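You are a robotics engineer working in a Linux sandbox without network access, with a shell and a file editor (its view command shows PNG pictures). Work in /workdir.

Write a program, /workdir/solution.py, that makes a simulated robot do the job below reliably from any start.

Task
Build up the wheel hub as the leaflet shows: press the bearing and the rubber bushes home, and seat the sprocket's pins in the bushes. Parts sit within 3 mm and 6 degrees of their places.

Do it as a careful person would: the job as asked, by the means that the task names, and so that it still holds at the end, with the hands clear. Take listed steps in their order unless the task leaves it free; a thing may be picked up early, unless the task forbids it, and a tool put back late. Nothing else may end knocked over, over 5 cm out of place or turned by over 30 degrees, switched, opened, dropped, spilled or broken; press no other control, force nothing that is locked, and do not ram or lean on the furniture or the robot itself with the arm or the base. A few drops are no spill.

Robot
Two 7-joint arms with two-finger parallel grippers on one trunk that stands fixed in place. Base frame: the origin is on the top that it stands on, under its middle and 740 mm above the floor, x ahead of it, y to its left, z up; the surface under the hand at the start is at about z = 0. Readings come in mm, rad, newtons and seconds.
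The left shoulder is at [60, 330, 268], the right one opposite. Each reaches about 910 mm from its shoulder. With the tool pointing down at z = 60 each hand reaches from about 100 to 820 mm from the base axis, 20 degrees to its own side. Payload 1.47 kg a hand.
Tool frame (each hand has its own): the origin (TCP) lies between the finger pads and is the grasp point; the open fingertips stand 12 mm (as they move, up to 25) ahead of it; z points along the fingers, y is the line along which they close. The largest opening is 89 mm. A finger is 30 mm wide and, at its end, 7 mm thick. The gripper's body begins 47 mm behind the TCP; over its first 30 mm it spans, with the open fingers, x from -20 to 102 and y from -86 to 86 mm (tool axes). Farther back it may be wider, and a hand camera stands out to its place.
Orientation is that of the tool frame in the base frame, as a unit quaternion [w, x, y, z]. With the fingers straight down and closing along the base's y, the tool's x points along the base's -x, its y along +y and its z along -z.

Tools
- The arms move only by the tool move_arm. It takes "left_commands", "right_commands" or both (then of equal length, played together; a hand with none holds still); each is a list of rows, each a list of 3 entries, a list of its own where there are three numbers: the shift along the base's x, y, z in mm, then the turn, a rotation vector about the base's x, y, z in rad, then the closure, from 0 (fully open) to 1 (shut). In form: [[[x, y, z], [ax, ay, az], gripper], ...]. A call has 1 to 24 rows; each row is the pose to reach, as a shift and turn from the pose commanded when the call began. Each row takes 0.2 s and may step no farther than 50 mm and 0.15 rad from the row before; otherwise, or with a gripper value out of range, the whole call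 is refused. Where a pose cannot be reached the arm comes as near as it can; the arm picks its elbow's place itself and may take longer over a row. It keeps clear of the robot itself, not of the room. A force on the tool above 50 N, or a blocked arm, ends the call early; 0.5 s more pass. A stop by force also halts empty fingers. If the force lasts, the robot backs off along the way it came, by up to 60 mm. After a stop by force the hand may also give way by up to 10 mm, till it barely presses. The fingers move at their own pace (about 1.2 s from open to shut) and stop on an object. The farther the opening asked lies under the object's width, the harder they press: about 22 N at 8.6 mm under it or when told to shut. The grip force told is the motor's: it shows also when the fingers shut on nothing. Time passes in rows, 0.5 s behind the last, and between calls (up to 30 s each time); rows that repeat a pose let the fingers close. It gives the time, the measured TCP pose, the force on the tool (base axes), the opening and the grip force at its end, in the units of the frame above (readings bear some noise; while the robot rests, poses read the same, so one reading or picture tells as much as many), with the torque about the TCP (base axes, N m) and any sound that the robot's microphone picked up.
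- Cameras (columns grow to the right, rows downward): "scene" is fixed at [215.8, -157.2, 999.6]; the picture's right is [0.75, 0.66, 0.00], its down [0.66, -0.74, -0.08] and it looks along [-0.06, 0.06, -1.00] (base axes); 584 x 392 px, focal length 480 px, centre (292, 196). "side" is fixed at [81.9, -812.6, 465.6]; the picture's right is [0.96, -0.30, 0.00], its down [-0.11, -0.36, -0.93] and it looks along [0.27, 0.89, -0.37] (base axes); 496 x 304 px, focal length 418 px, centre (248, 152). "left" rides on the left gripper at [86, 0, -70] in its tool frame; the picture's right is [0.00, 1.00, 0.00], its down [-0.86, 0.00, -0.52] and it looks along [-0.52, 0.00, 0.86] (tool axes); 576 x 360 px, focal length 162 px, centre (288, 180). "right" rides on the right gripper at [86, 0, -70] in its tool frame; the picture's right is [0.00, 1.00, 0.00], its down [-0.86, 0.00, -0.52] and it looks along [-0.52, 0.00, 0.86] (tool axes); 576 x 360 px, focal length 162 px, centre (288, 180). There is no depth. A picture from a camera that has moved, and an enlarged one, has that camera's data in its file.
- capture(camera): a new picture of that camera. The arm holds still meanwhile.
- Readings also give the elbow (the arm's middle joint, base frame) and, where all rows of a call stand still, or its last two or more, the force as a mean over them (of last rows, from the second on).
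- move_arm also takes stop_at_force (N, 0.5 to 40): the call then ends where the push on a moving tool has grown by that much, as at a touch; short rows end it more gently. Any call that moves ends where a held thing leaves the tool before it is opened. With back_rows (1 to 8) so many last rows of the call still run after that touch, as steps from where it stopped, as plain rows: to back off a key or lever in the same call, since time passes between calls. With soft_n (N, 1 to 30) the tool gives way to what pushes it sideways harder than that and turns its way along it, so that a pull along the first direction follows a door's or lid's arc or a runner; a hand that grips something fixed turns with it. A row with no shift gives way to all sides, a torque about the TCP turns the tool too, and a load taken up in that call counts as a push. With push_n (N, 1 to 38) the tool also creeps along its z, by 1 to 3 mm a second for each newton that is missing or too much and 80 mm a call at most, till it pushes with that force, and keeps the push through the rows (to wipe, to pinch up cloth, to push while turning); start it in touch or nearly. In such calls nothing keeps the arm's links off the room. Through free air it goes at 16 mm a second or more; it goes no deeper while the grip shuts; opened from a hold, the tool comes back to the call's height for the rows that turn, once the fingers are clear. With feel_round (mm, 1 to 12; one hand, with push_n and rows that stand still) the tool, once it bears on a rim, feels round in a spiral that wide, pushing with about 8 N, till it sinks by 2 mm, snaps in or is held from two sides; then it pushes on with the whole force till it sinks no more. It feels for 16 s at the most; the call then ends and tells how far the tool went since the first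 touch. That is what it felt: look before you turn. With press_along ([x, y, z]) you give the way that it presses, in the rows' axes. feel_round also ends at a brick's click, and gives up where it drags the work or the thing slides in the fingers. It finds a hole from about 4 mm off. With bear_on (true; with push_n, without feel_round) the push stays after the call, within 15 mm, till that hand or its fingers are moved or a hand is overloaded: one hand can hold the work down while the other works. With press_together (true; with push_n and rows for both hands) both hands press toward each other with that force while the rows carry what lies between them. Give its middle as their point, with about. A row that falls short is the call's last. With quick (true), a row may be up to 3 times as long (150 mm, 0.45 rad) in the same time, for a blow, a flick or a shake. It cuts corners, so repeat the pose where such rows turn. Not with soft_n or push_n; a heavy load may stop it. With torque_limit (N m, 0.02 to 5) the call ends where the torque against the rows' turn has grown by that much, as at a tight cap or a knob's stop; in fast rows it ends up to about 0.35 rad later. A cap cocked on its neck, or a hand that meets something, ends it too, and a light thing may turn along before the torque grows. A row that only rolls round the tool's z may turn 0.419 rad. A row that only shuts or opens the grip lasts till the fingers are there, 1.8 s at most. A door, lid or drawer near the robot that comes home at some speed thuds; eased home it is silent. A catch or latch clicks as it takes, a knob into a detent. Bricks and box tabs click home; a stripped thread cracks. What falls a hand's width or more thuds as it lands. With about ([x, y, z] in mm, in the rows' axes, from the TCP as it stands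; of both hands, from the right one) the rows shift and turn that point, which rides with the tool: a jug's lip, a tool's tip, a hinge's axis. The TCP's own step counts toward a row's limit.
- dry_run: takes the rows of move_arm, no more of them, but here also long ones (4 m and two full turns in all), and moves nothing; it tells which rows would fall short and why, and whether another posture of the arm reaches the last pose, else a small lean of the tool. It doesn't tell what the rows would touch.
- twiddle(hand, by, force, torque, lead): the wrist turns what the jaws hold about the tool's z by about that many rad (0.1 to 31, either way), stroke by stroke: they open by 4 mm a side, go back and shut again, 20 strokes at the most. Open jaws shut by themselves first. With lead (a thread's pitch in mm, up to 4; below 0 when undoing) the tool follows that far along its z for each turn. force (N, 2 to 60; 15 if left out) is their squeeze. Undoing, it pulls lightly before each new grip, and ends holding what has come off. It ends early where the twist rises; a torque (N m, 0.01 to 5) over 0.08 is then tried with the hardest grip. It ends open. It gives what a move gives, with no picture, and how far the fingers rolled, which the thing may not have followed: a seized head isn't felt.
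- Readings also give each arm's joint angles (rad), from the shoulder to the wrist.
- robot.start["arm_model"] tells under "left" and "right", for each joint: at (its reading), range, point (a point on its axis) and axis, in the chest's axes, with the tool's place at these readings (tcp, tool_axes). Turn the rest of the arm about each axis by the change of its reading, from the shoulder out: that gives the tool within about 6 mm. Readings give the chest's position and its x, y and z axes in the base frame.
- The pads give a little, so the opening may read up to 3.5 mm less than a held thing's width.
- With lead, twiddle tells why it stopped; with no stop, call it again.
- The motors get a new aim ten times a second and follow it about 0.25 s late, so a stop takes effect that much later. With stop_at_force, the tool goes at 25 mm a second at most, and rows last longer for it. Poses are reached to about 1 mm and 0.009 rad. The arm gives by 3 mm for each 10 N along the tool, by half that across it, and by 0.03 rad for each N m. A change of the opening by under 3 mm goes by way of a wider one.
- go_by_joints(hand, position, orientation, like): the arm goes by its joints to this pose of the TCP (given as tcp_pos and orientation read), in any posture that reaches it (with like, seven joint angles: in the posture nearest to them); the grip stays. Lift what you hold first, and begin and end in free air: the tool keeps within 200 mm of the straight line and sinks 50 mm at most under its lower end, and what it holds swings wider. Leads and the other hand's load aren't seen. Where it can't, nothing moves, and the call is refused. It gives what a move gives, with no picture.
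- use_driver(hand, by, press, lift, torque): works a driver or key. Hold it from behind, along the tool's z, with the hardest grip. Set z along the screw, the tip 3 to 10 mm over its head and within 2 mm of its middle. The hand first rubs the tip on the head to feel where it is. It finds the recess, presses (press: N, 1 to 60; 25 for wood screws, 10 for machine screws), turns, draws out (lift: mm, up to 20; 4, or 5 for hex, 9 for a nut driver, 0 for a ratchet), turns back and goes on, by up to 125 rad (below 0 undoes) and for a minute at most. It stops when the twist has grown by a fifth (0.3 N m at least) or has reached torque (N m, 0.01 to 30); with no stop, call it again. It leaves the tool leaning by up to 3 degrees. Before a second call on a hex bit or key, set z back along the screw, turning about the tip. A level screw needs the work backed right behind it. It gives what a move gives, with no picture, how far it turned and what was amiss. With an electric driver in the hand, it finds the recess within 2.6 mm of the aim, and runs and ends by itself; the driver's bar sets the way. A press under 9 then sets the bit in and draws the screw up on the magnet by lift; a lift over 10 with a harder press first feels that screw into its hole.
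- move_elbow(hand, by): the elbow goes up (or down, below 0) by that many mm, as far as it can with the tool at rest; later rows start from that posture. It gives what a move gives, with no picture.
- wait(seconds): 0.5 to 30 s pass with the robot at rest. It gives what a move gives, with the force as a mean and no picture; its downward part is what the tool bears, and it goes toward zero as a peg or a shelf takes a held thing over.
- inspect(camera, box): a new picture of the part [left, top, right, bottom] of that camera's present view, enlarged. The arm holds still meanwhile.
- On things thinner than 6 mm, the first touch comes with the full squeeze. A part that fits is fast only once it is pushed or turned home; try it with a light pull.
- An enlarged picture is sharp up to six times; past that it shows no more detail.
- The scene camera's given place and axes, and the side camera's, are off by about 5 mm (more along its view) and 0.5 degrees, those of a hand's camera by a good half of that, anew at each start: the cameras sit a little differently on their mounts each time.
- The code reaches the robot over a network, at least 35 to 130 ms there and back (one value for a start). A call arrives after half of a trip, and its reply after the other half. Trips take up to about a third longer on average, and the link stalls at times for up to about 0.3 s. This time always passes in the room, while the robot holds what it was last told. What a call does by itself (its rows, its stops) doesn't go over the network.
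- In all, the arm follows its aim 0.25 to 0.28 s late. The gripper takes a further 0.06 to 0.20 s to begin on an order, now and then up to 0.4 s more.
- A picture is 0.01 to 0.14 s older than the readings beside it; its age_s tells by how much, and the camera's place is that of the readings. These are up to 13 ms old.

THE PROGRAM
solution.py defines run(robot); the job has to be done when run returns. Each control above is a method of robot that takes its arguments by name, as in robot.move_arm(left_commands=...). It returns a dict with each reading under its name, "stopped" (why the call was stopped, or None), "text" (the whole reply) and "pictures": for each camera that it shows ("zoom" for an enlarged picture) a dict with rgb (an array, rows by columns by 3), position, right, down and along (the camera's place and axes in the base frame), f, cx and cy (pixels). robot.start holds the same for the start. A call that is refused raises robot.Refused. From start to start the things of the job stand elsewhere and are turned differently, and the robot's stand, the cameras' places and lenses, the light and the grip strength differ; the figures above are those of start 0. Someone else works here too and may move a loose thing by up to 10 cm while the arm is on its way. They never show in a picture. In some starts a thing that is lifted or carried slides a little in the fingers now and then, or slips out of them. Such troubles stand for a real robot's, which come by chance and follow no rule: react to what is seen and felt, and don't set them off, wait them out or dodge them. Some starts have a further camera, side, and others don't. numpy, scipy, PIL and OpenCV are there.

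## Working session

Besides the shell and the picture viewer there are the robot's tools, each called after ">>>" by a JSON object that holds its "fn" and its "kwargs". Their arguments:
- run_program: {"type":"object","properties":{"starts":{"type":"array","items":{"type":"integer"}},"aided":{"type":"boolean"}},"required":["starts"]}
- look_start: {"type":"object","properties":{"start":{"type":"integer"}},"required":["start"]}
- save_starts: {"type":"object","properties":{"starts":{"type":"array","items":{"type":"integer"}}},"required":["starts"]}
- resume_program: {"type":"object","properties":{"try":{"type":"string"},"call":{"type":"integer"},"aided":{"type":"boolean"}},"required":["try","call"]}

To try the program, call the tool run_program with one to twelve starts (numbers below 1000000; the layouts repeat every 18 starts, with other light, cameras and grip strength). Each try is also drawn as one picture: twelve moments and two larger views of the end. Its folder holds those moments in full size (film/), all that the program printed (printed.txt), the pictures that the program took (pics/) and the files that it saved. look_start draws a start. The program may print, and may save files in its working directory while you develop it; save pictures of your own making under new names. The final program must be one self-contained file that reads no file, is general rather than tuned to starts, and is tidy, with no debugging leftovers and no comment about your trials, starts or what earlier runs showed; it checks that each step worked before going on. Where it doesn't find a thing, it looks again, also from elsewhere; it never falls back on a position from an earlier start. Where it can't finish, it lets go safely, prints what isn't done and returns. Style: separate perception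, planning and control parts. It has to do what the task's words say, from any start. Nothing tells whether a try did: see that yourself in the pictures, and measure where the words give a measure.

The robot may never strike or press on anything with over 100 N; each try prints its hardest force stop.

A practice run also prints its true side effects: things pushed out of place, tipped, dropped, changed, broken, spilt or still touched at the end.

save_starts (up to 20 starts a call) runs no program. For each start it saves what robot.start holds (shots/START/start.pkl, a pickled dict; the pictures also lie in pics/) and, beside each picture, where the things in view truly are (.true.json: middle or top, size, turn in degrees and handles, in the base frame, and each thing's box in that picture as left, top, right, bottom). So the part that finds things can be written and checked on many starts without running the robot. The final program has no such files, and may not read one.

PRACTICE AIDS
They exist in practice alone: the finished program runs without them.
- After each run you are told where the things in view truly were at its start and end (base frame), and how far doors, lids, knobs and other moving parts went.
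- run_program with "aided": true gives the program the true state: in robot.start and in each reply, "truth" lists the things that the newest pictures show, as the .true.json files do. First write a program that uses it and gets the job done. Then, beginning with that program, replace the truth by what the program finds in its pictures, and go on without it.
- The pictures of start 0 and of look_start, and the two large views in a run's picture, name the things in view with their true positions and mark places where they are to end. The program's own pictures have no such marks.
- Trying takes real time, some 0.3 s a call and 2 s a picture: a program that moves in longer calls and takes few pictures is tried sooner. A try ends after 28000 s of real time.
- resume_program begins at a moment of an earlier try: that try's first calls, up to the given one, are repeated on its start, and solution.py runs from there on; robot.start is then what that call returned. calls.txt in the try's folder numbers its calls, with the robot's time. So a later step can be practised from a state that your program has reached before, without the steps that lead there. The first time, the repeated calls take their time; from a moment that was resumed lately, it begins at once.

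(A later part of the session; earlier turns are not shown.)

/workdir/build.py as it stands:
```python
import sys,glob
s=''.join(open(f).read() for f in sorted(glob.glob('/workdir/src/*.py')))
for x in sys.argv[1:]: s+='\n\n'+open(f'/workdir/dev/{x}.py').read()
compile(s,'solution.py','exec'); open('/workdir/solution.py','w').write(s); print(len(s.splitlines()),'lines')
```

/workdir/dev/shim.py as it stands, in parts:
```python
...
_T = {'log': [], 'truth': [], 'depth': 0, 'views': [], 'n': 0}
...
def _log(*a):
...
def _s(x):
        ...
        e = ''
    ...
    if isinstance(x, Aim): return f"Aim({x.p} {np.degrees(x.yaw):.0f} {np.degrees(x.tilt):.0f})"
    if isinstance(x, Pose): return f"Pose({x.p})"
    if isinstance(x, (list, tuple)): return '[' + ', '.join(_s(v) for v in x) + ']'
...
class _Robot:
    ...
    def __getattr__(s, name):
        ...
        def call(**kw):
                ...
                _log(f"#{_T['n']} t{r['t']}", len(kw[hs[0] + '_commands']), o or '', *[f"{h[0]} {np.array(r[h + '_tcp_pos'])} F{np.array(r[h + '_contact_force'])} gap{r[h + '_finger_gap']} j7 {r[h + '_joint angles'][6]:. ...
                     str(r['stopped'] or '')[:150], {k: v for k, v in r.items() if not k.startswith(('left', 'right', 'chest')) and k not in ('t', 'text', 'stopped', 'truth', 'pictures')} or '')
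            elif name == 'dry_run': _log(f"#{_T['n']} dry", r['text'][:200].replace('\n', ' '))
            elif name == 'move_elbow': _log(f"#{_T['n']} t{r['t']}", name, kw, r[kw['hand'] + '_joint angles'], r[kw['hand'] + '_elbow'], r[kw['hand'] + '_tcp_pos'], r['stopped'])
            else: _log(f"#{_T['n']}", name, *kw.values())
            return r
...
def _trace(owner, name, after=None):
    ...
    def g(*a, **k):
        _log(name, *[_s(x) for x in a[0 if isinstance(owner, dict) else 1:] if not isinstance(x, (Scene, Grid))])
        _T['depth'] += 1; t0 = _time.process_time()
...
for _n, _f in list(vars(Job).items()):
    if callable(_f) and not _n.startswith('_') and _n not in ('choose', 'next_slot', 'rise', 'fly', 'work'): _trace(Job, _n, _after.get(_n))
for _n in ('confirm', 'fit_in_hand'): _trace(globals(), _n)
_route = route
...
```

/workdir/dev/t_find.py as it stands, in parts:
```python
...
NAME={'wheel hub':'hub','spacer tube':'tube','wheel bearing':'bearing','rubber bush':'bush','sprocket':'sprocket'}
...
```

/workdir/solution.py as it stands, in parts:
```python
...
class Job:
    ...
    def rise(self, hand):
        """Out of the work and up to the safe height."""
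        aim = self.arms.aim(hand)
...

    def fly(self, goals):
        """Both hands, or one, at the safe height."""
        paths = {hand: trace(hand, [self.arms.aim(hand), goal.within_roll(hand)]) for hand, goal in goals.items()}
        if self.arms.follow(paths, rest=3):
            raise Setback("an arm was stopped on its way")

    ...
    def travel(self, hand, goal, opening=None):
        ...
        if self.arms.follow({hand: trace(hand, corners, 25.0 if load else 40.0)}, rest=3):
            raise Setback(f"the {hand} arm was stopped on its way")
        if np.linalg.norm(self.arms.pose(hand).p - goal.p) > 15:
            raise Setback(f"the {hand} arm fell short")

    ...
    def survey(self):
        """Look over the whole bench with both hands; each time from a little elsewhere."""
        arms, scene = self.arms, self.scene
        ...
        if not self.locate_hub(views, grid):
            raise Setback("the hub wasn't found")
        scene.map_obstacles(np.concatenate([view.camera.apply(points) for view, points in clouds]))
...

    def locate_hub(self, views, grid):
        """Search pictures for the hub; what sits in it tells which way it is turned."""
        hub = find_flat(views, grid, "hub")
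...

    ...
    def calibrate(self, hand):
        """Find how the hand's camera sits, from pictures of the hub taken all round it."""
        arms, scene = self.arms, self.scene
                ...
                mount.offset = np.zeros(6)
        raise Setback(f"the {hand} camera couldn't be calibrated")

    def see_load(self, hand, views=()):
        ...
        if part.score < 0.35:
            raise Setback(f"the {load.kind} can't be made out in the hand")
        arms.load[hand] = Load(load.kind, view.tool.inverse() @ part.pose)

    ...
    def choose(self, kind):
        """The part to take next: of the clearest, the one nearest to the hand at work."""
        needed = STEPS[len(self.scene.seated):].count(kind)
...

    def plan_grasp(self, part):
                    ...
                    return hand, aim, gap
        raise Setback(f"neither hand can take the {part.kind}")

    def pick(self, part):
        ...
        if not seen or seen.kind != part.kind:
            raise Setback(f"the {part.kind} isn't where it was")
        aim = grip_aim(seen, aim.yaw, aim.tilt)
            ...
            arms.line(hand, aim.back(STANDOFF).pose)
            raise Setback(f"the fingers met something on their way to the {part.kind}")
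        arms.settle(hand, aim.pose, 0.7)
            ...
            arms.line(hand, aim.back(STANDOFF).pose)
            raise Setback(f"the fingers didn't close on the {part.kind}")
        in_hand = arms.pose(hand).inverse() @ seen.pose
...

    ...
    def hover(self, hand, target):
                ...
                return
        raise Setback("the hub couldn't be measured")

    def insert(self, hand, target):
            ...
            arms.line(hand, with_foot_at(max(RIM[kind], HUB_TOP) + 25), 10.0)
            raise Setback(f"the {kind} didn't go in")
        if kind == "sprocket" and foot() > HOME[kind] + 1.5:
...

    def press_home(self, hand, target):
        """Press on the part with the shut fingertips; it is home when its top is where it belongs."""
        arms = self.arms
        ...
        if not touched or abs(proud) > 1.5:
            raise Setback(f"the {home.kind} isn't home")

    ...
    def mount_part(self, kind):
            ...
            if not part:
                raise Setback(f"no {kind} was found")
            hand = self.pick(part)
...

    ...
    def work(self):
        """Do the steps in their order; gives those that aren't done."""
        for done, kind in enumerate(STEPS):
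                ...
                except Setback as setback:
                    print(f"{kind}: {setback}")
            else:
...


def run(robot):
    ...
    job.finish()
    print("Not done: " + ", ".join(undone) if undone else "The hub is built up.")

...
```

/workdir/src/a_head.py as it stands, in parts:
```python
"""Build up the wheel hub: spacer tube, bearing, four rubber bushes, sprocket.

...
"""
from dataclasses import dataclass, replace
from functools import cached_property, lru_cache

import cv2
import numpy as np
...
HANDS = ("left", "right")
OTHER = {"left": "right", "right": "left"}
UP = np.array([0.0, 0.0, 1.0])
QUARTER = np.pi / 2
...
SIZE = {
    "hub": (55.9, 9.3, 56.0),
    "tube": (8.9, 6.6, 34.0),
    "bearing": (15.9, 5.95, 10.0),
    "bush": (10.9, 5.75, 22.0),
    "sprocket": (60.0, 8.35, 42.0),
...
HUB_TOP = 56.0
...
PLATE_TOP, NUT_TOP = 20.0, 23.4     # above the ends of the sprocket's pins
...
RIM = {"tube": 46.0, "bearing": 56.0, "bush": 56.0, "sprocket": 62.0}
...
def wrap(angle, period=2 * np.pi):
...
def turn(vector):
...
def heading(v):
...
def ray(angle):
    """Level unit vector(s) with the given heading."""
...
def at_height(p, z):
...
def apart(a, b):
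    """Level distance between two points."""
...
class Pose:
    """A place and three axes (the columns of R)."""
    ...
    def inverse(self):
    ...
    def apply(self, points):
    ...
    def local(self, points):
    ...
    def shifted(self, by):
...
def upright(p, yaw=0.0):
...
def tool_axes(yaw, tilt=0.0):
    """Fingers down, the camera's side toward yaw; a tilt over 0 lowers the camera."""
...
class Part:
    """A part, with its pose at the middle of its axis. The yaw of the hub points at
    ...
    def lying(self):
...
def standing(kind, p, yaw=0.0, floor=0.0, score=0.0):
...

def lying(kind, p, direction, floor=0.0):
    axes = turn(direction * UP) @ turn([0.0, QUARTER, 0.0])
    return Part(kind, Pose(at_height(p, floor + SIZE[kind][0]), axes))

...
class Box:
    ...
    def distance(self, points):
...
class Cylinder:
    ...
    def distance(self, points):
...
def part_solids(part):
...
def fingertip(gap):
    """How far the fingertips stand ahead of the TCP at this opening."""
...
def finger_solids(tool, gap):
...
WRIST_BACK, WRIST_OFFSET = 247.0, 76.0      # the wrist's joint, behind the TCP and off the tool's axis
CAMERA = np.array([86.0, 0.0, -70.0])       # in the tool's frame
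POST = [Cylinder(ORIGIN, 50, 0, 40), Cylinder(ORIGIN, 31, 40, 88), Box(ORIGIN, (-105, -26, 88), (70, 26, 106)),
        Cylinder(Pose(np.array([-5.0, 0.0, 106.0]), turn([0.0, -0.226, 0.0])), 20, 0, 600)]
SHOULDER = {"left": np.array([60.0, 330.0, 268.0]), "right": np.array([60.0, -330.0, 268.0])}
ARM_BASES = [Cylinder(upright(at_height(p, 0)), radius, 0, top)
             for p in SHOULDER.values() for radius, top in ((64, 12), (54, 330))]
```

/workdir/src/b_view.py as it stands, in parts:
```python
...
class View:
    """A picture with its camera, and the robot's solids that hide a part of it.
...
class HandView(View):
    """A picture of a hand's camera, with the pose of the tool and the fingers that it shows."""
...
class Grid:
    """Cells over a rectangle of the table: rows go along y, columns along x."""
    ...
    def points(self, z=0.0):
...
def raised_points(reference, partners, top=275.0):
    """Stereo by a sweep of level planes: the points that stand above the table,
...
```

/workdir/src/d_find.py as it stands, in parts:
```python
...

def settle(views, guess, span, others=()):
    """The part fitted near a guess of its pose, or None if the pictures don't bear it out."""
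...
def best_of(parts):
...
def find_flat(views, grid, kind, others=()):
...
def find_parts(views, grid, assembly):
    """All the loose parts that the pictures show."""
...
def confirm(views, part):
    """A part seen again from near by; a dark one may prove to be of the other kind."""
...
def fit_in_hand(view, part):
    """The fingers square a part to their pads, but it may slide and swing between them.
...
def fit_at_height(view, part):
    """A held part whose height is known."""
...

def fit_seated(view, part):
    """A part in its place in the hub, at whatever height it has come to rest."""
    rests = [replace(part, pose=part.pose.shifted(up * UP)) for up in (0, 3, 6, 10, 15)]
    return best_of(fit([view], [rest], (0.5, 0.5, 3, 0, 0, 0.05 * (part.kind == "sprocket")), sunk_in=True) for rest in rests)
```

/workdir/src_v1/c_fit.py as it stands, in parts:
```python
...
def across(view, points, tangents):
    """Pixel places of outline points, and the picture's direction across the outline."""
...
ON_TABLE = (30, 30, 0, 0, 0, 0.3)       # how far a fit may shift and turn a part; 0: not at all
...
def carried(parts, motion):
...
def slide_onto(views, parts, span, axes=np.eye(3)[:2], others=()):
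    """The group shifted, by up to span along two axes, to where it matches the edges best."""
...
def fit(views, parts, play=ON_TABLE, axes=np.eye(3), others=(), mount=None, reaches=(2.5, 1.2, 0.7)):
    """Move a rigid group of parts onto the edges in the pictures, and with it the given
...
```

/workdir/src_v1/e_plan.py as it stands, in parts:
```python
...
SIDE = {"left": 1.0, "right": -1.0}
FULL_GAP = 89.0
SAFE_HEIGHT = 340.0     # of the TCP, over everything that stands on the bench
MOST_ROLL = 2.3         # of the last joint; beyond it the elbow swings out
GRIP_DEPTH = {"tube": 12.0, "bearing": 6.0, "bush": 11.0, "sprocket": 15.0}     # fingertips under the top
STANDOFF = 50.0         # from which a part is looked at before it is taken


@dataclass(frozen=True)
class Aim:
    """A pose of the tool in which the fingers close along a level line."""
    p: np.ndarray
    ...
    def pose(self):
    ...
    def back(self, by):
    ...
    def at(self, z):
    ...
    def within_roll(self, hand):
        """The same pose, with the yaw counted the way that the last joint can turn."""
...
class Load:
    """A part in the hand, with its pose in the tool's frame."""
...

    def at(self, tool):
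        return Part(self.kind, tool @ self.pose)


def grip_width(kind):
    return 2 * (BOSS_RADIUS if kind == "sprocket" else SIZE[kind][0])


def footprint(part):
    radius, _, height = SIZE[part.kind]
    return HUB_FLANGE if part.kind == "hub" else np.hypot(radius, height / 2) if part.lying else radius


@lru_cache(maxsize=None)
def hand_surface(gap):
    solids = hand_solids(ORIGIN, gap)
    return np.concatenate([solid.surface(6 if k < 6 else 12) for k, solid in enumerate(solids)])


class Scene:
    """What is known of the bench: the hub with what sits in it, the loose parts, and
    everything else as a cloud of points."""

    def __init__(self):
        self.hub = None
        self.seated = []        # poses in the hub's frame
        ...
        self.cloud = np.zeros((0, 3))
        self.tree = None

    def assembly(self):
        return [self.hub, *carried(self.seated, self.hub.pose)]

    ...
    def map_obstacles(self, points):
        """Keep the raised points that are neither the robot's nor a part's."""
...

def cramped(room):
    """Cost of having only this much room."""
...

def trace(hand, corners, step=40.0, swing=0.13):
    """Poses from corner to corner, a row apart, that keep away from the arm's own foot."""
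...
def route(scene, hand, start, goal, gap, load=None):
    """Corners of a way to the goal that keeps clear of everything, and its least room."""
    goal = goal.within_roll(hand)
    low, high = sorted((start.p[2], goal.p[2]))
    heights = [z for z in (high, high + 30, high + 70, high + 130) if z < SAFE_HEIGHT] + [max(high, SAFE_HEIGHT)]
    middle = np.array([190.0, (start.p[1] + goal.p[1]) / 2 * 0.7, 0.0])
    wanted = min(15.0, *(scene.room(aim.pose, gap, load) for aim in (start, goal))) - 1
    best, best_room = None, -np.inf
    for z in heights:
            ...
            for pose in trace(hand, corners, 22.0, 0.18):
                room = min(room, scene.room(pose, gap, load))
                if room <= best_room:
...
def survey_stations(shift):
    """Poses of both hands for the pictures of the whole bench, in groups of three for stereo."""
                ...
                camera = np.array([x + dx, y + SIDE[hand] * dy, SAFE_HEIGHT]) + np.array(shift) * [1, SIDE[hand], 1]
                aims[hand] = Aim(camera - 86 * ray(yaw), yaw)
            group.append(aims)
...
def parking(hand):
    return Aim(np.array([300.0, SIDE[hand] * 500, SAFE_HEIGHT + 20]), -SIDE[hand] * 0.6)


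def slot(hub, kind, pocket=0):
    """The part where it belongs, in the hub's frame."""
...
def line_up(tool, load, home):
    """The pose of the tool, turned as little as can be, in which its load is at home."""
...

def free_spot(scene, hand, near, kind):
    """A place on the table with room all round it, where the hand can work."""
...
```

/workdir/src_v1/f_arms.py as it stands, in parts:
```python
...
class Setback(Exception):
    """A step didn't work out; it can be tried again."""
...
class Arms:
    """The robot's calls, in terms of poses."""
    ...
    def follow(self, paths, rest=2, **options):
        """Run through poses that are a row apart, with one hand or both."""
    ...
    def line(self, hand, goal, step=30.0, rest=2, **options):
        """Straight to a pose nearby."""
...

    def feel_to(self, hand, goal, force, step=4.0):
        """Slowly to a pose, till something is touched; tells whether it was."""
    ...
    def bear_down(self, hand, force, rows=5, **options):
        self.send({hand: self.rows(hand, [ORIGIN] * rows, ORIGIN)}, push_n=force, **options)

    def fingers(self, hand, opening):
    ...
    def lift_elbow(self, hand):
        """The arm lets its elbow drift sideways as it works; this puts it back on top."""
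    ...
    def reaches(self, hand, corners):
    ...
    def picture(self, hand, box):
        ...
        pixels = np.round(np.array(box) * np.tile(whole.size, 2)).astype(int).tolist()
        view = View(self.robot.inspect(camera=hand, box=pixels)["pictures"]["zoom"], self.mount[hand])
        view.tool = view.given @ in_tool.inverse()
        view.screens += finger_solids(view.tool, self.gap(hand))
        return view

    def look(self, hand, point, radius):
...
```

```bash
cd /workdir && python3 - <<'E'
p='src/d_find.py'; s=open(p).read()
i=s.index('def fit_seated')
s=s[:i]+'''def fit_seated(view, part):
    """A part in its place in the hub, at whatever height it has come to rest."""
    view = copy(view)
    view.screens = view.screens + [Cylinder(upright(at_height(part.p, 0)), 70, 0, min(RIM[part.kind], HUB_TOP) - 2.5)]
    play = (0.5, 0.5, 3, 0, 0, 0.05 * (part.kind == "sprocket"))
    return best_of(fit([view], [replace(part, pose=part.pose.shifted(up * UP))], play) for up in (0, 2, 4, 7, 10, 14))
'''
open(p,'w').write(s)
p='src/a_head.py'; s=open(p).read()
s=s.replace("from dataclasses","from copy import copy\nfrom dataclasses")
open(p,'w').write(s)

p='src/e_plan.py'; s=open(p).read()
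s=s.replace('''STANDOFF = 50.0         # from which a part is looked at before it is taken
''','''STANDOFF = 50.0         # from which a part is looked at before it is taken
ALL_YAWS = np.radians(np.arange(0, 360, 15))
TILTS = np.radians([0, 12, -12, 20, -20, 28, -30, -42])
DETOUR = 5.0            # cost of putting a part down to take it anew
HOPELESS = 25.0         # a cost from which on a way isn't tried
''')
s=s.replace('''    def at(self, tool):
        return Part(self.kind, tool @ self.pose)
''','''    def at(self, tool):
        return Part(self.kind, tool @ self.pose)

    @property
    def tilt(self):
        """The tilt of the tool at which the part is upright."""
        return wrap(np.arctan2(-self.pose.R[0, 2], -self.pose.R[2, 2]), np.pi)

    def aim(self, p, yaw, tilt):
        """The tool that holds the part's middle at p."""
        return Aim(p - tool_axes(yaw, tilt) @ self.pose.p, yaw, tilt)

    def overhang(self, tool):
        """How far the part stands out under the fingertips."""
        return lowest_tip(tool, grip_width(self.kind)) - self.at(tool).foot


@dataclass(frozen=True)
class Way:
    """A way to do something: with which hand, in what pose, and how wide its fingers stand."""
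    cost: float
    hand: str
    aim: Aim
    gap: float
''')
s=s.replace('''def footprint(part):''','''def lowest_tip(tool, gap):
    return tool.apply([[x, 0, fingertip(gap)] for x in (-15, 15)])[:, 2].min()


def footprint(part):''')
s=s.replace('''        self.tree = None

''','''        self.tree = None
        self.failures = []      # ways that didn't work out

''',1)
i=s.index('def cramped'); j=s.index('def trace')
s=s[:i]+'''def arm_room(hand, tool):
    """How far the arm is from being folded right up, or from meeting the other one's shoulder."""
    wrist, other = np.array([0, 0, -WRIST_BACK]), SHOULDER[OTHER[hand]]
    x, y, z = tool.local(SHOULDER[hand]) - wrist
    return min(np.hypot(np.hypot(x, y) - WRIST_OFFSET, z) - 135,
               apart(tool.apply(wrist), other) - 180, apart(tool.apply(CAMERA), other) - 120)


def cramped(room):
    """Cost of having only this much room."""
    return max(0.0, 20 - room) / 8 + (10 - 2 * room if room < 0 else 0.0)


def awkward(hand, aim):
    """Cost of a posture: a wrist near its stop, a folded or stretched arm, a reach across."""
    reach, roll = apart(aim.back(150).p, SHOULDER[hand]), abs(aim.roll(hand))
    return (8 * max(0.0, roll - MOST_ROLL + 0.3) + 0.1 * roll + 3 * abs(aim.tilt) + cramped(arm_room(hand, aim.pose))
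            + max(0.0, reach - 560) / 40 + max(0.0, -SIDE[hand] * aim.p[1]) / 250)


def rate(scene, aims, gaps, touching=(), hands=HANDS):
    """The ways to come down to these aims, the cheapest first. The fingers stand as wide as there is room for."""
    def effort(hand, aim):
        failed = [way.aim for way in scene.failures if way.hand == hand and apart(way.aim.p, aim.p) < 40]
        again = sum(4 * np.exp(-4 * wrap(aim.yaw - other.yaw) ** 2 - 30 * (aim.tilt - other.tilt) ** 2) for other in failed)
        return max(awkward(hand, aim), awkward(hand, aim.back(STANDOFF))) + again

    ways = []
    for aim in aims:
        efforts = {hand: effort(hand, aim) for hand in hands}
        for gap in gaps if min(efforts.values()) < HOPELESS else ():
            room = min(scene.room(aim.back(by).pose, gap, touching=touching) for by in (0, STANDOFF))
            ways += [Way(cramped(room) + (gaps[0] - gap) / 15 + efforts[hand], hand, aim.within_roll(hand), gap) for hand in hands]
            if room > 8:
                break
    return cheapest(ways)


def cheapest(ways, now=None):
    """The ways that are worth trying, in order; from a pose that the hand has now, turning costs too."""
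    return sorted((way for way in ways if way.cost < HOPELESS),
                  key=lambda way: way.cost + (0.3 * abs(way.aim.yaw - now.yaw) if now else 0))


def grip_aim(part, yaw, tilt):
    """The tool round a part that stands or lies, with the fingers clear of what it rests on."""
    width = grip_width(part.kind)
    floor = part.foot + (NUT_TOP if part.kind == "sprocket" else 0)
    if part.lying:
        corner = floor + 2.5
        centre = part.p + (SIZE[part.kind][2] / 2 + 2 - 30 * np.cos(tilt)) * ray(yaw) * (tilt < 0)
    else:
        corner = max(part.top - GRIP_DEPTH[part.kind] - 6 * abs(np.sin(tilt)), floor + 2.5)
        centre = part.p
    aim = Aim(centre - tool_axes(yaw, tilt) @ [np.sign(tilt) * 6, 0, fingertip(width)], yaw, tilt)
    return replace(aim, p=aim.p + (corner - lowest_tip(aim.pose, width)) * UP)


def placings(scene, load, home, hands=HANDS, yaws=ALL_YAWS):
    """Ways to put a held part into its place in the hub."""
    if abs(load.tilt) > 0.6 or load.overhang(Aim(home.p, 0.0, load.tilt).pose) < 3.2:
        return []
    aims = [load.aim(home.p, yaw, load.tilt) for yaw in yaws]
    aims = [aim.at(aim.p[2] + max(0.0, HUB_TOP + 1.5 - lowest_tip(aim.pose, grip_width(load.kind)))) for aim in aims]
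    return rate(scene, aims, [grip_width(load.kind) + 12], scene.assembly(), hands)


def grasps(scene, part, home):
    """Ways to take a part, with the cost of then getting it to its place."""
    def least(ways, hand):
        return min((way.cost for way in ways if way.hand == hand), default=HOPELESS)

    width, ways, direct = grip_width(part.kind), [], HOPELESS
    for tilt in TILTS if part.kind != "sprocket" else TILTS[:5]:
        if ways and ways[0].cost < 6 * abs(tilt):
            break
        load = Load(part.kind, grip_aim(part, 0.0, tilt).pose.inverse() @ part.pose)
        onward = placings(scene, load, home, yaws=ALL_YAWS[::2])
        direct = min(direct, *(least(onward, hand) for hand in HANDS))
        ways = cheapest(ways + [replace(way, cost=way.cost + min(least(onward, way.hand), direct + DETOUR)) for way in
                                rate(scene, [grip_aim(part, yaw, tilt) for yaw in ALL_YAWS], [width + 22, width + 10], [part])])
    return ways


def pressings(scene, home):
    """Ways to press on a part with the shut fingertips. Tilted, they bear with an edge, beside its bore."""
    aims = []
    for tilt in TILTS[:3]:
        tip = np.array([np.sign(tilt) * (15 - SIZE[home.kind][1]), 0, fingertip(0)])
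        aims += [Aim(home.p - tool_axes(yaw, tilt) @ tip, yaw, tilt) for yaw in ALL_YAWS]
    aims = [aim.at(aim.p[2] + home.top - lowest_tip(aim.pose, 0)) for aim in aims]
    return rate(scene, aims, [0.0], scene.assembly())


def lookouts(scene, hand, place, height):
    """Poses from which the camera looks down on a place."""
    return rate(scene, [Aim(at_height(place - 20 * ray(yaw), height), yaw) for yaw in ALL_YAWS], [FULL_GAP], hands=[hand])


def calibration_aims(scene, hand):
    """Three poses over the hub, turned well apart, from which the camera sees it whole."""
    ways = []
    for height in (140, 170, 210):
        ways = cheapest(ways + [replace(way, cost=way.cost + (height - 140) / 20) for way in lookouts(scene, hand, scene.hub.p, height)])
    best = {}
    for way in ways:
        best.setdefault(round(wrap(way.aim.yaw), 2), way)
    triple = min(combinations(best.values(), 3), default=(),
                 key=lambda triple: sum(way.cost for way in triple) + 6 * np.linalg.norm(ray([way.aim.yaw for way in triple]).mean(0)))
    return sorted((way.aim for way in triple), key=lambda aim: SIDE[hand] * aim.yaw)


'''+s[j:]
s=s.replace('''    wanted = min(15.0, *(scene.room(aim.pose, gap, load) for aim in (start, goal))) - 1
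''','''    wanted = min(15.0, room_at(start.pose), room_at(goal.pose)) - 1
''').replace('''    goal = goal.within_roll(hand)
    low, high = sorted((start.p[2], goal.p[2]))
''','''    def room_at(pose):
        return min(scene.room(pose, gap, load), arm_room(hand, pose) + 10)

    goal = goal.within_roll(hand)
    high = max(start.p[2], goal.p[2])
''').replace("room = min(room, scene.room(pose, gap, load))","room = min(room, room_at(pose))")
s=s.replace("return Aim(np.array([300.0, SIDE[hand] * 500, SAFE_HEIGHT + 20]), -SIDE[hand] * 0.6)","return Aim(np.array([260.0, SIDE[hand] * 590, SAFE_HEIGHT + 20]), -SIDE[hand] * 0.2)")
s=s.replace("camera - 86 * ray(yaw)","camera - CAMERA[0] * ray(yaw)")
i=s.index('def free_spot')
s=s[:i]+'''def free_spots(scene, near, kind, most=4):
    """Places on the table with room all round them, where both hands can work."""
    places = Grid((130, -300), (370, 240), 15.0).points(5).reshape(-1, 3)
    solids = POST[:1] + ARM_BASES + [solid for part in scene.parts() for solid in part_solids(part)]
    gaps = np.min([solid.distance(places) for solid in solids], 0)
    if scene.tree:
        gaps = np.minimum(gaps, scene.tree.query(places + 15 * UP)[0] - 15)
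    folded = np.max([240 - np.linalg.norm((places - shoulder)[:, :2], axis=1) for shoulder in SHOULDER.values()], 0)
    costs = (np.maximum(0, 70 + SIZE[kind][0] - gaps) + np.maximum(0, folded)) / 10 + np.linalg.norm((places - near)[:, :2], axis=1) / 200
    spots = []
    for k in np.argsort(costs):
        if len(spots) < most and gaps[k] > SIZE[kind][0] + 10 and all(apart(places[k], spot) > 50 for spot in spots):
            spots.append(places[k])
    return spots


def depositings(scene, hand, load, now):
    """Ways to put a held part on the table: upright if the hand can tilt that far, else as it is."""
    for tilt in (load.tilt, now.tilt):
        ways = []
        for order, spot in enumerate(free_spots(scene, now.p, load.kind) if -1.2 < tilt < 0.6 else ()):
            aims = [load.aim(spot, yaw, tilt) for yaw in ALL_YAWS]
            aims = [aim.at(aim.p[2] - min(load.at(aim.pose).foot, lowest_tip(aim.pose, grip_width(load.kind)) - 1.5)) for aim in aims]
            ways += [replace(way, cost=way.cost + order / 2) for way in rate(scene, aims, [grip_width(load.kind) + 16], hands=[hand])]
        if cheapest(ways):
            return cheapest(ways, now)
    return []
'''
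open(p,'w').write(s)
p='src/a_head.py'; s=open(p).read()
s=s.replace("lru_cache\n","lru_cache\nfrom itertools import combinations\n",1)
open(p,'w').write(s)

p='src/f_arms.py'; s=open(p).read()
i=s.index('    def settle'); j=s.index('    def feel_to')
s=s[:i]+'''    def settle(self, hand, goal, within=0.6):
        """To a pose nearby, corrected till the hand is really there."""
        stopped = self.line(hand, goal, 12.0)
        for _ in range(3):
            now = self.pose(hand)
            if stopped or (apart(now.p, goal.p) < within and abs(now.p[2] - goal.p[2]) < 1.2):
                break
            stopped = self.line(hand, Pose(now.p + 0.65 * (goal.p - now.p), goal.R), rest=1)
        if stopped or np.linalg.norm(self.pose(hand).p - goal.p) > 4:
            raise Setback(f"the {hand} hand didn't get to its place")

'''+s[j:]
s=s.replace("push_n=force, **options)","push_n=force, press_along=[0, 0, -1], **options)")
s=s.replace('''        view = View(self.robot.inspect(camera=hand, box=pixels)["pictures"]["zoom"], self.mount[hand])
        view.tool = view.given @ in_tool.inverse()
        view.screens += finger_solids(view.tool, self.gap(hand))
        return view
''','''        picture = self.robot.inspect(camera=hand, box=pixels)["pictures"]["zoom"]
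        return HandView(picture, self.mount[hand], in_tool, self.gap(hand))
''')
open(p,'w').write(s)
E
cat > src/g_job.py <<'E'


# ======================================================================================
# Control: the job
# ======================================================================================

STEPS = ["tube", "bearing", "bush", "bush", "bush", "bush", "sprocket"]     # the leaflet's order
ATTEMPTS = 8
DOWNWARD = (0.236, 0.0, 0.764, 0.528)       # the piece of a hand camera's view that is under it
BENCH = ((-90, -520), (540, 400))


class Job:
    def __init__(self, robot):
        self.arms = Arms(robot)
        self.scene = Scene()
        self.surveys = 0
        self.hand = None        # the hand that is at work, while the other is parked
        self.way = None         # the way that is being tried

    # ---- getting about

    def rise(self, hand):
        """Out of the work and up to the safe height."""
        aim = self.arms.aim(hand)
        if aim.p[2] < SAFE_HEIGHT - 5:
            clear = aim.back(40) if abs(aim.tilt) > 0.1 else aim
            self.arms.follow({hand: trace(hand, [aim, clear, clear.at(SAFE_HEIGHT)])}, rest=0)

    def fly(self, goals):
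        """Both hands, or one, at the safe height."""
        paths = {hand: trace(hand, [self.arms.aim(hand), goal.within_roll(hand)]) for hand, goal in goals.items()}
        if self.arms.follow(paths, rest=3):
            raise Setback("an arm was stopped on its way")

    def take_over(self, hand):
        if hand != self.hand:
            self.rise(OTHER[hand])
            self.fly({OTHER[hand]: parking(OTHER[hand])})
            self.arms.lift_elbow(OTHER[hand])
            self.hand = hand

    def travel(self, hand, goal, opening=None):
        load = self.arms.load[hand]
        if opening is not None:
            self.arms.opening[hand] = opening
        gap = grip_width(load.kind) if load else max(self.arms.opening[hand], self.arms.gap(hand))
        corners, _ = route(self.scene, hand, self.arms.aim(hand), goal, gap, load)
        if self.arms.follow({hand: trace(hand, corners, 25.0 if load else 40.0)}, rest=3):
            raise Setback(f"the {hand} arm was stopped on its way")
        if np.linalg.norm(self.arms.pose(hand).p - goal.p) > 15:
            raise Setback(f"the {hand} arm fell short")

    def first_in_reach(self, ways):
        """The first of the ways that its arm can go; the hand at work is preferred a little."""
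        ways = sorted(ways, key=lambda way: way.cost + (0.3 * abs(way.aim.yaw - self.arms.aim(way.hand).yaw)
                                                        if way.hand == self.hand else 1.0))
        for hand in dict.fromkeys(way.hand for way in ways):
            self.take_over(hand)
            for way in [way for way in ways if way.hand == hand][:12]:
                start, over = self.arms.aim(hand), way.aim.back(STANDOFF)
                height = max(start.p[2], over.p[2] + 60)
                if self.arms.reaches(hand, [start, start.at(height), over.at(height), over, way.aim]):
                    self.way = way
                    return way
                self.scene.failures.append(way)
        return None

    # ---- looking

    def survey(self):
        """Look over the whole bench with both hands; each time from a little elsewhere."""
        arms, scene = self.arms, self.scene
        shift = [(0, 0, 0), (-30, 60, 30), (40, -20, 60), (0, 140, 60)][self.surveys % 4]
        self.surveys += 1
        self.hand = None
        for hand in HANDS:
            self.rise(hand)
            arms.opening[hand] = FULL_GAP
        stereo = []
        for group in survey_stations(shift):
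            shots = []
            for goals in group:
                self.fly(goals)
                if not shots:
                    for hand in HANDS:
                        arms.lift_elbow(hand)
                shots.append([arms.picture(hand, DOWNWARD) for hand in HANDS])
            stereo += [(middle, [first, last]) for first, middle, last in zip(*shots)]
        views = [view for reference, partners in stereo for view in (reference, *partners)]
        clouds = [(reference, raised_points(reference, partners)) for reference, partners in stereo]
        grid = Grid(*BENCH, 2.0)
        scene.loose = []
        if not self.locate_hub(views, grid):
            raise Setback("the hub wasn't found")
        scene.map_obstacles(np.concatenate([view.camera.apply(points) for view, points in clouds]))
        for hand in HANDS:
            if not arms.mount[hand].measured:
                self.calibrate(hand)
        scene.loose = find_parts(views, grid, scene.assembly())
        scene.map_obstacles(np.concatenate([view.camera.apply(points) for view, points in clouds]))

    def locate_hub(self, views, grid):
        """Search pictures for the hub; what sits in it tells which way it is turned."""
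        hub = find_flat(views, grid, "hub")
        if hub:
            turns = [Pose(hub.p, turn(k * QUARTER * UP) @ hub.pose.R) for k in range(4)]
            fits = [fit(views, [Part("hub", pose), *carried(self.scene.seated, pose)]) for pose in turns]
            self.scene.hub = best_of(fits)
        return bool(hub)

    def see_hub(self, hand):
        """Measure the hub from where the hand is; gives the picture, or None if the hub isn't there."""
        arms, scene = self.arms, self.scene
        load = arms.load[hand]
        view = arms.look(hand, at_height(scene.hub.p, HUB_TOP), 66)
        others = [load.at(view.tool)] if load else []
        play = ON_TABLE if view.mount.measured else (30, 30, 10, 0.02, 0.02, 0.3)
        hub = fit([view], slide_onto([view], scene.assembly(), 12, others=others), play, others=others, reaches=(5, 2.5, 1.2, 0.7))
        if hub.score < 0.6:
            return None
        scene.hub = standing("hub", hub.p, hub.pose.yaw, score=hub.score)
        return view

    def seek_hub(self, hand):
        """The hub has been moved: look about from higher up."""
        place, views = self.scene.hub.p, []
        for height in (215, 260):
            ways = cheapest(lookouts(self.scene, hand, place, height), self.arms.aim(hand))
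            self.travel(hand, ways[0].aim if ways else self.arms.aim(hand).at(height))
            views.append(self.arms.picture(hand, (0.17, 0.0, 0.83, 0.66)))
        if not self.locate_hub(views, Grid(place - 190, place + 190, 2.0)):
            self.scene.loose = []
            raise Setback("the hub isn't where it was")

    def calibrate(self, hand):
        """Find how the hand's camera sits, from pictures of the hub taken all round it."""
        arms, scene = self.arms, self.scene
        self.take_over(hand)
        for _ in range(3):
            views = []
            for aim in calibration_aims(scene, hand):
                self.travel(hand, aim, FULL_GAP)
                views.append(self.see_hub(hand))
                if not views[-1]:
                    self.seek_hub(hand)
                    break
            if views and all(views):
                mount = arms.mount[hand]
                hub = fit(views, scene.assembly(), mount=mount, reaches=(7, 5, 3, 2, 1.2, 0.7))
                if min(fit([view], [hub], reaches=()).score for view in views) > 0.6:
                    scene.hub, mount.measured = hub, True
                    return
                mount.offset = np.zeros(6)
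        raise Setback(f"the {hand} camera couldn't be calibrated")

    def see_load(self, hand, foot=None):
        """Measure how the part sits in the fingers; a touch may have told the height of its foot."""
        arms = self.arms
        load = arms.load[hand]
        view = arms.look(hand, load.at(arms.pose(hand)).p, SIZE[load.kind][0] + 14)
        part = load.at(view.tool)
        if foot is None:
            part = fit_in_hand(view, part)
        else:
            part = fit_at_height(view, replace(part, pose=part.pose.shifted((foot - part.foot) * UP)))
        if part.score < 0.35:
            raise Setback(f"the {load.kind} can't be made out in the hand")
        arms.load[hand] = Load(load.kind, view.tool.inverse() @ part.pose)

    # ---- handling

    def in_hub(self, target):
        return carried([target], self.scene.hub.pose)[0]

    def choose(self, kind):
        """The part to take next: of the clearest, the one nearest to the hand at work."""
        needed = STEPS[len(self.scene.seated):].count(kind)
        parts = sorted((part for part in self.scene.loose if part.kind == kind), key=lambda part: -part.score)[:needed]
        return max(parts, key=lambda part: SIDE[self.hand or "left"] * part.p[1], default=None)

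    def pick(self, part, target):
        """Take a loose part."""
        arms, scene = self.arms, self.scene
        way = self.first_in_reach(grasps(scene, part, self.in_hub(target)))
        if not way:
            scene.loose.remove(part)
            raise Setback(f"neither hand can take the {part.kind}")
        hand = way.hand
        self.travel(hand, way.aim.back(STANDOFF), way.gap)
        view = arms.look(hand, part.p, SIZE[part.kind][0] + 22)
        scene.loose.remove(part)
        seen = confirm([view], part)
        if seen:
            scene.loose.append(seen)
        if not seen or seen.kind != part.kind:
            raise Setback(f"the {part.kind} isn't where it was")
        aim = grip_aim(seen, way.aim.yaw, way.aim.tilt)
        arms.settle(hand, aim.back(STANDOFF - 15).pose, 1.0)
        if arms.feel_to(hand, aim.pose, 6):
            arms.line(hand, aim.back(STANDOFF).pose)
            raise Setback(f"the fingers met something on their way to the {part.kind}")
        arms.settle(hand, aim.pose, 1.0)
        arms.fingers(hand, 0.0)
        scene.loose.remove(seen)
        if abs(arms.gap(hand) - grip_width(part.kind) + 0.5) > 2.5:
            arms.fingers(hand, way.gap)
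            arms.line(hand, aim.back(STANDOFF).pose)
            raise Setback(f"the fingers didn't close on the {part.kind}")
        in_hand = arms.pose(hand).inverse() @ seen.pose
        arms.load[hand] = Load(part.kind, Pose(in_hand.p * [1, 0, 1], in_hand.R))
        arms.line(hand, aim.back(STANDOFF).pose, 15.0, rest=0)

    def put_down(self, hand):
        """Put the held part on a free spot of the table."""
        arms, scene = self.arms, self.scene
        load = arms.load[hand]
        way = self.first_in_reach(depositings(scene, hand, load, arms.aim(hand)))
        if not way:
            raise Setback(f"there is no room to put the {load.kind} down")
        aim = way.aim
        self.travel(hand, aim.at(aim.p[2] + 25))
        if not arms.feel_to(hand, aim.at(aim.p[2] + 3).pose, 3):
            arms.feel_to(hand, aim.at(aim.p[2] - 1.5).pose, 2, step=0.8)
        part = load.at(arms.pose(hand))
        arms.load[hand] = None
        arms.fingers(hand, way.gap)
        arms.line(hand, aim.back(STANDOFF).pose, 15.0, rest=0)
        scene.loose.append(lying(part.kind, part.p, heading(part.pose.R[:, 2]), score=1.0) if part.lying
                           else standing(part.kind, part.p, part.pose.yaw, score=1.0))

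    def hover(self, hand, target):
        """Bring the held part over its place in the hub and measure both; tells whether the hand can put it there."""
        arms, scene = self.arms, self.scene
        for _ in range(3):
            load, home = arms.load[hand], self.in_hub(target)
            yaws = ALL_YAWS
            if load.kind == "sprocket":
                yaws = home.pose.yaw - load.at(Aim(home.p, 0.0, load.tilt).pose).pose.yaw + QUARTER * np.arange(4)
            way = self.first_in_reach(placings(scene, load, home, [hand], yaws))
            if not way:
                return False
            aim = load.aim(home.p + (max(RIM[load.kind], HUB_TOP) + 28 - home.foot) * UP, way.aim.yaw, way.aim.tilt)
            self.travel(hand, past_load(aim, scene.hub) if load.kind == "sprocket" else aim)
            if not self.see_hub(hand):
                self.seek_hub(hand)
            elif apart(self.in_hub(target).p, home.p) < 15:
                if load.kind == "sprocket":
                    self.travel(hand, aim)
                self.see_load(hand)
                return True
        raise Setback("the hub couldn't be measured")

    def insert(self, hand, target):
        """Lower the held part into its place as far as the fingers allow; tells whether it went in."""
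        arms = self.arms
        load, home = arms.load[hand], self.in_hub(target)
        kind = load.kind
        lined_up = line_up(arms.pose(hand), load, home)

        def with_foot_at(z):
            return lined_up.shifted((z - home.foot) * UP)

        def foot():
            return load.at(arms.pose(hand)).foot

        deepest = max(home.foot, HUB_TOP + 1.5 - load.overhang(lined_up))
        entered = min(RIM[kind] - 1.5, max(deepest + 2.5, RIM[kind] - 7))
        over = max(RIM[kind], HUB_TOP)
        arms.settle(hand, with_foot_at(over + 6))
        touched = arms.feel_to(hand, with_foot_at(deepest - 2 * (kind == "sprocket")), 4, step=2.0)
        for _ in range(3):
            before = foot()
            if before > entered or kind == "sprocket" and touched and before > home.foot + 1.5:
                arms.bear_down(hand, 6, rows=8)
            if foot() > before - 1:
                break
        if foot() < entered and (touched if kind == "sprocket" else self.see_hub(hand) and apart(self.in_hub(target).p, home.p) < 4):
            return True
        arms.line(hand, with_foot_at(over + 28), 10.0)
        return False

    def let_go(self, hand):
        arms = self.arms
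        kind = arms.load[hand].kind
        arms.load[hand] = None
        arms.fingers(hand, grip_width(kind) + 12)
        arms.line(hand, arms.pose(hand).shifted(40 * UP), 15.0, rest=0)

    def sits(self, hand, target):
        """Whether a picture shows the part in its place."""
        home = self.in_hub(target)
        view = self.arms.look(hand, at_height(home.p, home.top), SIZE[home.kind][0] + 14)
        return fit_seated(view, home)

    def press_home(self, target):
        """Press on the part with the shut fingertips; it is home when its top is where it belongs."""
        arms = self.arms
        home = self.in_hub(target)
        way = self.first_in_reach(pressings(self.scene, home))
        if not way:
            raise Setback(f"neither hand can press on the {home.kind}")
        hand, aim = way.hand, way.aim
        self.travel(hand, aim.at(aim.p[2] + 30), 0.0)
        arms.fingers(hand, 0.0)
        arms.settle(hand, aim.at(aim.p[2] + 16).pose, 1.0)
        arms.sounds.clear()
        touched = arms.feel_to(hand, aim.at(aim.p[2] - 4).pose, 5, step=2.0)
        for force in (14, 26):
            if touched:
                arms.bear_down(hand, force, rows=6)
            proud = lowest_tip(arms.pose(hand), 0) - home.top
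            if abs(proud) < 1.5 and (arms.sounds or home.kind == "sprocket"):
                break
        arms.line(hand, aim.at(aim.p[2] + 45).pose, 15.0)
        if not touched or abs(proud) > 1.5:
            raise Setback(f"the {home.kind} isn't home")

    def next_slot(self, kind):
        pocket = sum(part.kind == "bush" for part in self.scene.seated)
        return slot(self.scene.hub, kind, pocket)

    def bring(self, kind):
        """Fetch a part and leave it in its place in the hub."""
        arms, scene = self.arms, self.scene
        for _ in range(5):
            if not (self.hand and arms.load[self.hand]):
                if not scene.hub or not self.choose(kind):
                    self.survey()
                if not self.choose(kind):
                    raise Setback(f"no {kind} was found")
                self.pick(self.choose(kind), self.next_slot(kind))
            hand, target = self.hand, self.next_slot(kind)
            if not self.hover(hand, target):
                self.put_down(hand)
            elif self.insert(hand, target):
                self.let_go(hand)
                self.sits(hand, target)
                scene.seated.append(target)
                return
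            else:
                raise Setback(f"the {kind} didn't go in")
        raise Setback(f"the {kind} couldn't be brought to the hub")

    def do_step(self, index):
        if len(self.scene.seated) == index:
            self.bring(STEPS[index])
        if STEPS[index] != "tube":
            self.press_home(self.scene.seated[index])

    def finish(self):
        for hand in HANDS:
            if self.arms.load[hand]:
                self.put_down(hand)
            self.rise(hand)

    def work(self):
        """Do the steps in their order; gives those that aren't done."""
        for index, kind in enumerate(STEPS):
            for _ in range(ATTEMPTS):
                self.way = None
                try:
                    self.do_step(index)
                    break
                except Setback as setback:
                    print(f"{kind}: {setback}")
                    self.scene.failures += filter(None, [self.way])
            else:
                return STEPS[index:]
        return []


def run(robot):
    job = Job(robot)
    undone = job.work()
    job.finish()
    print("Not done: " + ", ".join(undone) if undone else "The hub is built up.")
E
python3 - <<'E'
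p='/workdir/src/e_plan.py'; s=open(p).read()
s=s.replace('''def slot(hub''','''def past_load(aim, hub):
    """The pose drawn back so that the camera sees the hub past a wide part in the hand."""
    camera, along = aim.pose.apply(CAMERA), aim.pose.R[:, 2]
    seen = camera + along * (HUB_TOP - camera[2]) / along[2]
    return replace(aim, p=aim.p + at_height(hub.p - seen, 0) + 6 * ray(aim.yaw))


def slot(hub''')
open(p,'w').write(s)
p='/workdir/src/a_head.py'; s=open(p).read()
s=s.replace('''def lying(kind, p, direction, floor=0.0):''','''def lying(kind, p, direction, floor=0.0, score=0.0):''').replace("floor + SIZE[kind][0]), axes))","floor + SIZE[kind][0]), axes), score)")
open(p,'w').write(s)
p='/workdir/dev/shim.py'; s=open(p).read()
s=s.replace("    if isinstance(x, Pose):","    if isinstance(x, Way): return f'Way({x.cost:.1f} {x.hand} {_s(x.aim)} {x.gap:.0f})'\n    if isinstance(x, list) and x and isinstance(x[0], Way): return f'{len(x)} ways'\n    if isinstance(x, Pose):")
s=s.replace("('choose', 'next_slot', 'rise', 'fly', 'work')","('choose', 'next_slot', 'rise', 'fly', 'work', 'in_hub', 'take_over')").replace("('confirm', 'fit_in_hand')","('confirm', 'fit_in_hand', 'fit_at_height')")
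s=s.replace("if not k.startswith(('left', 'right', 'chest'))","if not k.startswith(('left_', 'right_', 'chest'))")
s=s.replace("            elif name == 'dry_run': _log(f\"#{_T['n']} dry\", r['text'][:200].replace('\\n', ' '))","            elif name == 'dry_run':\n                if 'every row' not in r['text']: _log(f\"#{_T['n']} dry\", r['text'][:200].replace('\\n', ' '))")
s=s.replace("        _log(name, *[","        _log(name, *[")
open(p,'w').write(s)
p='/workdir/dev/replay.py'; s=open(p).read()
open(p,'w').write(s)
E
cat > dev/t_plan.py <<'E'
from t_find import *
import json
def A(w): a=w.aim; return f"{w.cost:.1f} {w.hand[0]}({a.p.round()} {np.degrees(a.roll(w.hand)):.0f} {np.degrees(a.tilt):.0f})".replace('  ',' ')
for s in map(int,sys.argv[1:]):
    T={}
    for f in glob.glob(f'shots/{s}/pics/*.true.json'):
        d=json.load(open(f))
        for t in (d if isinstance(d,list) else d.get('things',d)): T[(t['name'],tuple(t['centre']))]=t
    sc=Scene(); P=[standing(NAME[n],c,np.radians(t['yaw']+45)) for (n,c),t in T.items() if n in NAME]
    sc.hub=[p for p in P if p.kind=='hub'][0]; sc.loose=sorted([p for p in P if p.kind!='hub'],key=lambda p:STEPS.index(p.kind))
    print(s,sc.hub.p,[[f"{np.degrees(a.roll(h)):.0f}@{a.p[2]:.0f}" for a in calibration_aims(sc,h)] for h in HANDS])
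    k=0
    for p in list(sc.loose):
        t0=time.time(); home=carried([slot(sc.hub,p.kind,k)],sc.hub.pose)[0]; k+=p.kind=='bush'
        w=grasps(sc,p,home)
        if not w: print('  NONE',p.kind,p.p); continue
        w=w[0]; sc.loose.remove(p); load=Load(p.kind,w.aim.pose.inverse()@p.pose); pl=placings(sc,load,home,[w.hand]); pr=pressings(sc,home)
        if w.cost>2.5 or w.aim.tilt or not pl: print('  ',p.kind,p.p[:2],A(w),'->',A(pl[0]) if pl else 'DETOUR '+A(depositings(sc,w.hand,load,w.aim)[0]),'press',A(pr[0]),f'{time.time()-t0:.1f}s')
E
python3 dev/t_plan.py 2 3 7 8 10 13 15 17
```

```text
2 [227. -54.  28.] [['-116@140', '-9@140', '114@140'], ['110@140', '1@140', '-107@140']]
   tube [107. 179.] 2.4 r([106. 179. 48.] -112 12) -> 0.6 r([227. -55. 85.] 1 12) press 0.0 r([227. -54. 70.] 1 0) 0.8s
   bush [246. 240.] 1.7 l([245. 240. 37.] -4 12) -> 1.0 l([240. -89. 85.] 6 12) press 0.0 r([240. -90. 86.] 7 0) 0.5s
   sprocket [ 198. -255.] 2.1 r([ 200. -254.  54.] 1 20) -> 1.0 r([228. -52. 101.] 1 20) press 0.0 r([227. -54. 114.] 1 0) 0.4s
3 [304. -90.  28.] [['-107@140', '-0@140', '107@140'], ['109@140', '1@140', '-108@140']]
   bush [ 94. 233.] 3.5 l([ 96. 227. 37.] -2 28) -> 1.9 l([275. -76. 86.] 55 28) press 0.0 r([269. -76. 86.] -6 0) 0.5s
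   sprocket [ 227. -279.] 1.3 r([ 226. -279.  52.] -2 12) -> 0.6 r([303. -91. 99.] 0 12) press 0.0 r([304. -90. 114.] 0 0) 0.2s
7 [285.  25.  28.] [['-114@140', '-7@140', '116@140'], ['110@140', '2@140', '-105@140']]
   tube [79. 19.] 4.9 l([85. 21. 48.] 87 28) -> 1.5 l([288. 20. 86.] -5 28) press 0.0 l([285. 25. 70.] -6 0) 1.6s
   bush [ 82. 143.] 1.3 l([ 82. 144. 37.] 7 12) -> 0.7 l([301. -9. 85.] -5 12) press 0.0 r([302. -9. 86.] 7 0) 0.3s
   sprocket [ 242. -276.] 1.4 r([ 241. -276.  52.] -1 12) -> 0.8 r([285. 24. 99.] 2 12) press 0.0 l([285. 25. 114.] -6 0) 0.2s
8 [145. -62.  28.] [['-105@140', '3@140', '110@140'], ['111@140', '3@140', '-106@140']]
   bearing [164. 177.] 2.8 r([164. 177. 29.] -78 0) -> 0.0 r([145. -62. 82.] 18 0) press 0.0 r([145. -62. 80.] 3 0) 0.8s
   sprocket [ 239. -247.] 1.3 r([ 238. -247.  52.] 4 12) -> 0.6 r([145. -63. 99.] 2 12) press 0.0 r([145. -62. 114.] 3 0) 0.4s
10 [ 232. -188.   28.] [['-110@140', '-3@140', '104@140'], ['115@140', '6@140', '-105@140']]
   bearing [  3. -92.] 3.0 l([ 3. -92. 29.] 8 0) -> 0.8 l([ 232. -188.  82.] -3 0) press 0.0 r([ 232. -188.  80.] 5 0) 1.3s
   bush [ 107. -188.] 3.0 r([ 103. -184.  37.] 43 28) -> 1.5 r([ 261. -214.  86.] 0 28) press 0.0 r([ 256. -218.  86.] 0 0) 0.7s
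   bush [  44. -159.] 2.2 r([ 45. -157.  37.] -27 20) -> 1.1 r([ 210. -156.  86.] -3 20) press 0.0 r([ 208. -158.  86.] -4 0) 0.6s
   bush [  90. -112.] 1.6 r([ 89. -112.  37.] -75 12) -> 0.6 r([ 202. -212.  85.] 5 12) press 0.6 r([ 200. -215.  89.] 5 12) 0.4s
   sprocket [ 254. -347.] 1.3 r([ 253. -347.  52.] 4 12) -> 0.6 r([ 231. -189.  99.] 5 12) press 0.0 r([ 232. -188. 114.] 5 0) 0.3s
13 [ 244. -161.   28.] [['-113@140', '-6@140', '116@140'], ['112@140', '3@140', '-107@140']]
   bush [136.  42.] 1.5 r([136. 41. 37.] -17 12) -> 0.6 r([ 214. -185.  85.] 2 12) press 0.5 r([ 214. -185.  86.] 2 0) 0.5s
   sprocket [ 261. -387.] 1.3 r([ 260. -387.  52.] 1 12) -> 0.6 r([ 243. -162.  99.] 2 12) press 0.0 r([ 244. -161. 114.] 2 0) 0.3s
15 [266. -20.  28.] [['-108@140', '-1@140', '107@140'], ['111@140', '4@140', '-104@140']]
   bush [ 84. 169.] 2.4 r([ 83. 169. 37.] -114 12) -> 0.6 r([291. -48. 85.] -5 12) press 0.0 r([292. -48. 86.] -6 0) 0.6s
   sprocket [ 213. -222.] 1.3 r([ 212. -222.  52.] -4 12) -> 0.6 r([266. -21. 99.] 3 12) press 0.0 r([266. -20. 114.] 4 0) 0.3s
17 [299.  55.  28.] [['-104@140', '4@140', '112@140'], ['109@140', '2@140', '-106@140']]
   bush [195. 257.] 2.1 l([197. 256. 37.] -1 20) -> 1.0 l([336. 67. 86.] -1 20) press 0.0 l([334. 69. 86.] -1 0) 0.4s
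```

```bash
cd /workdir && python3 build.py shim
```

```text
1757 lines
```

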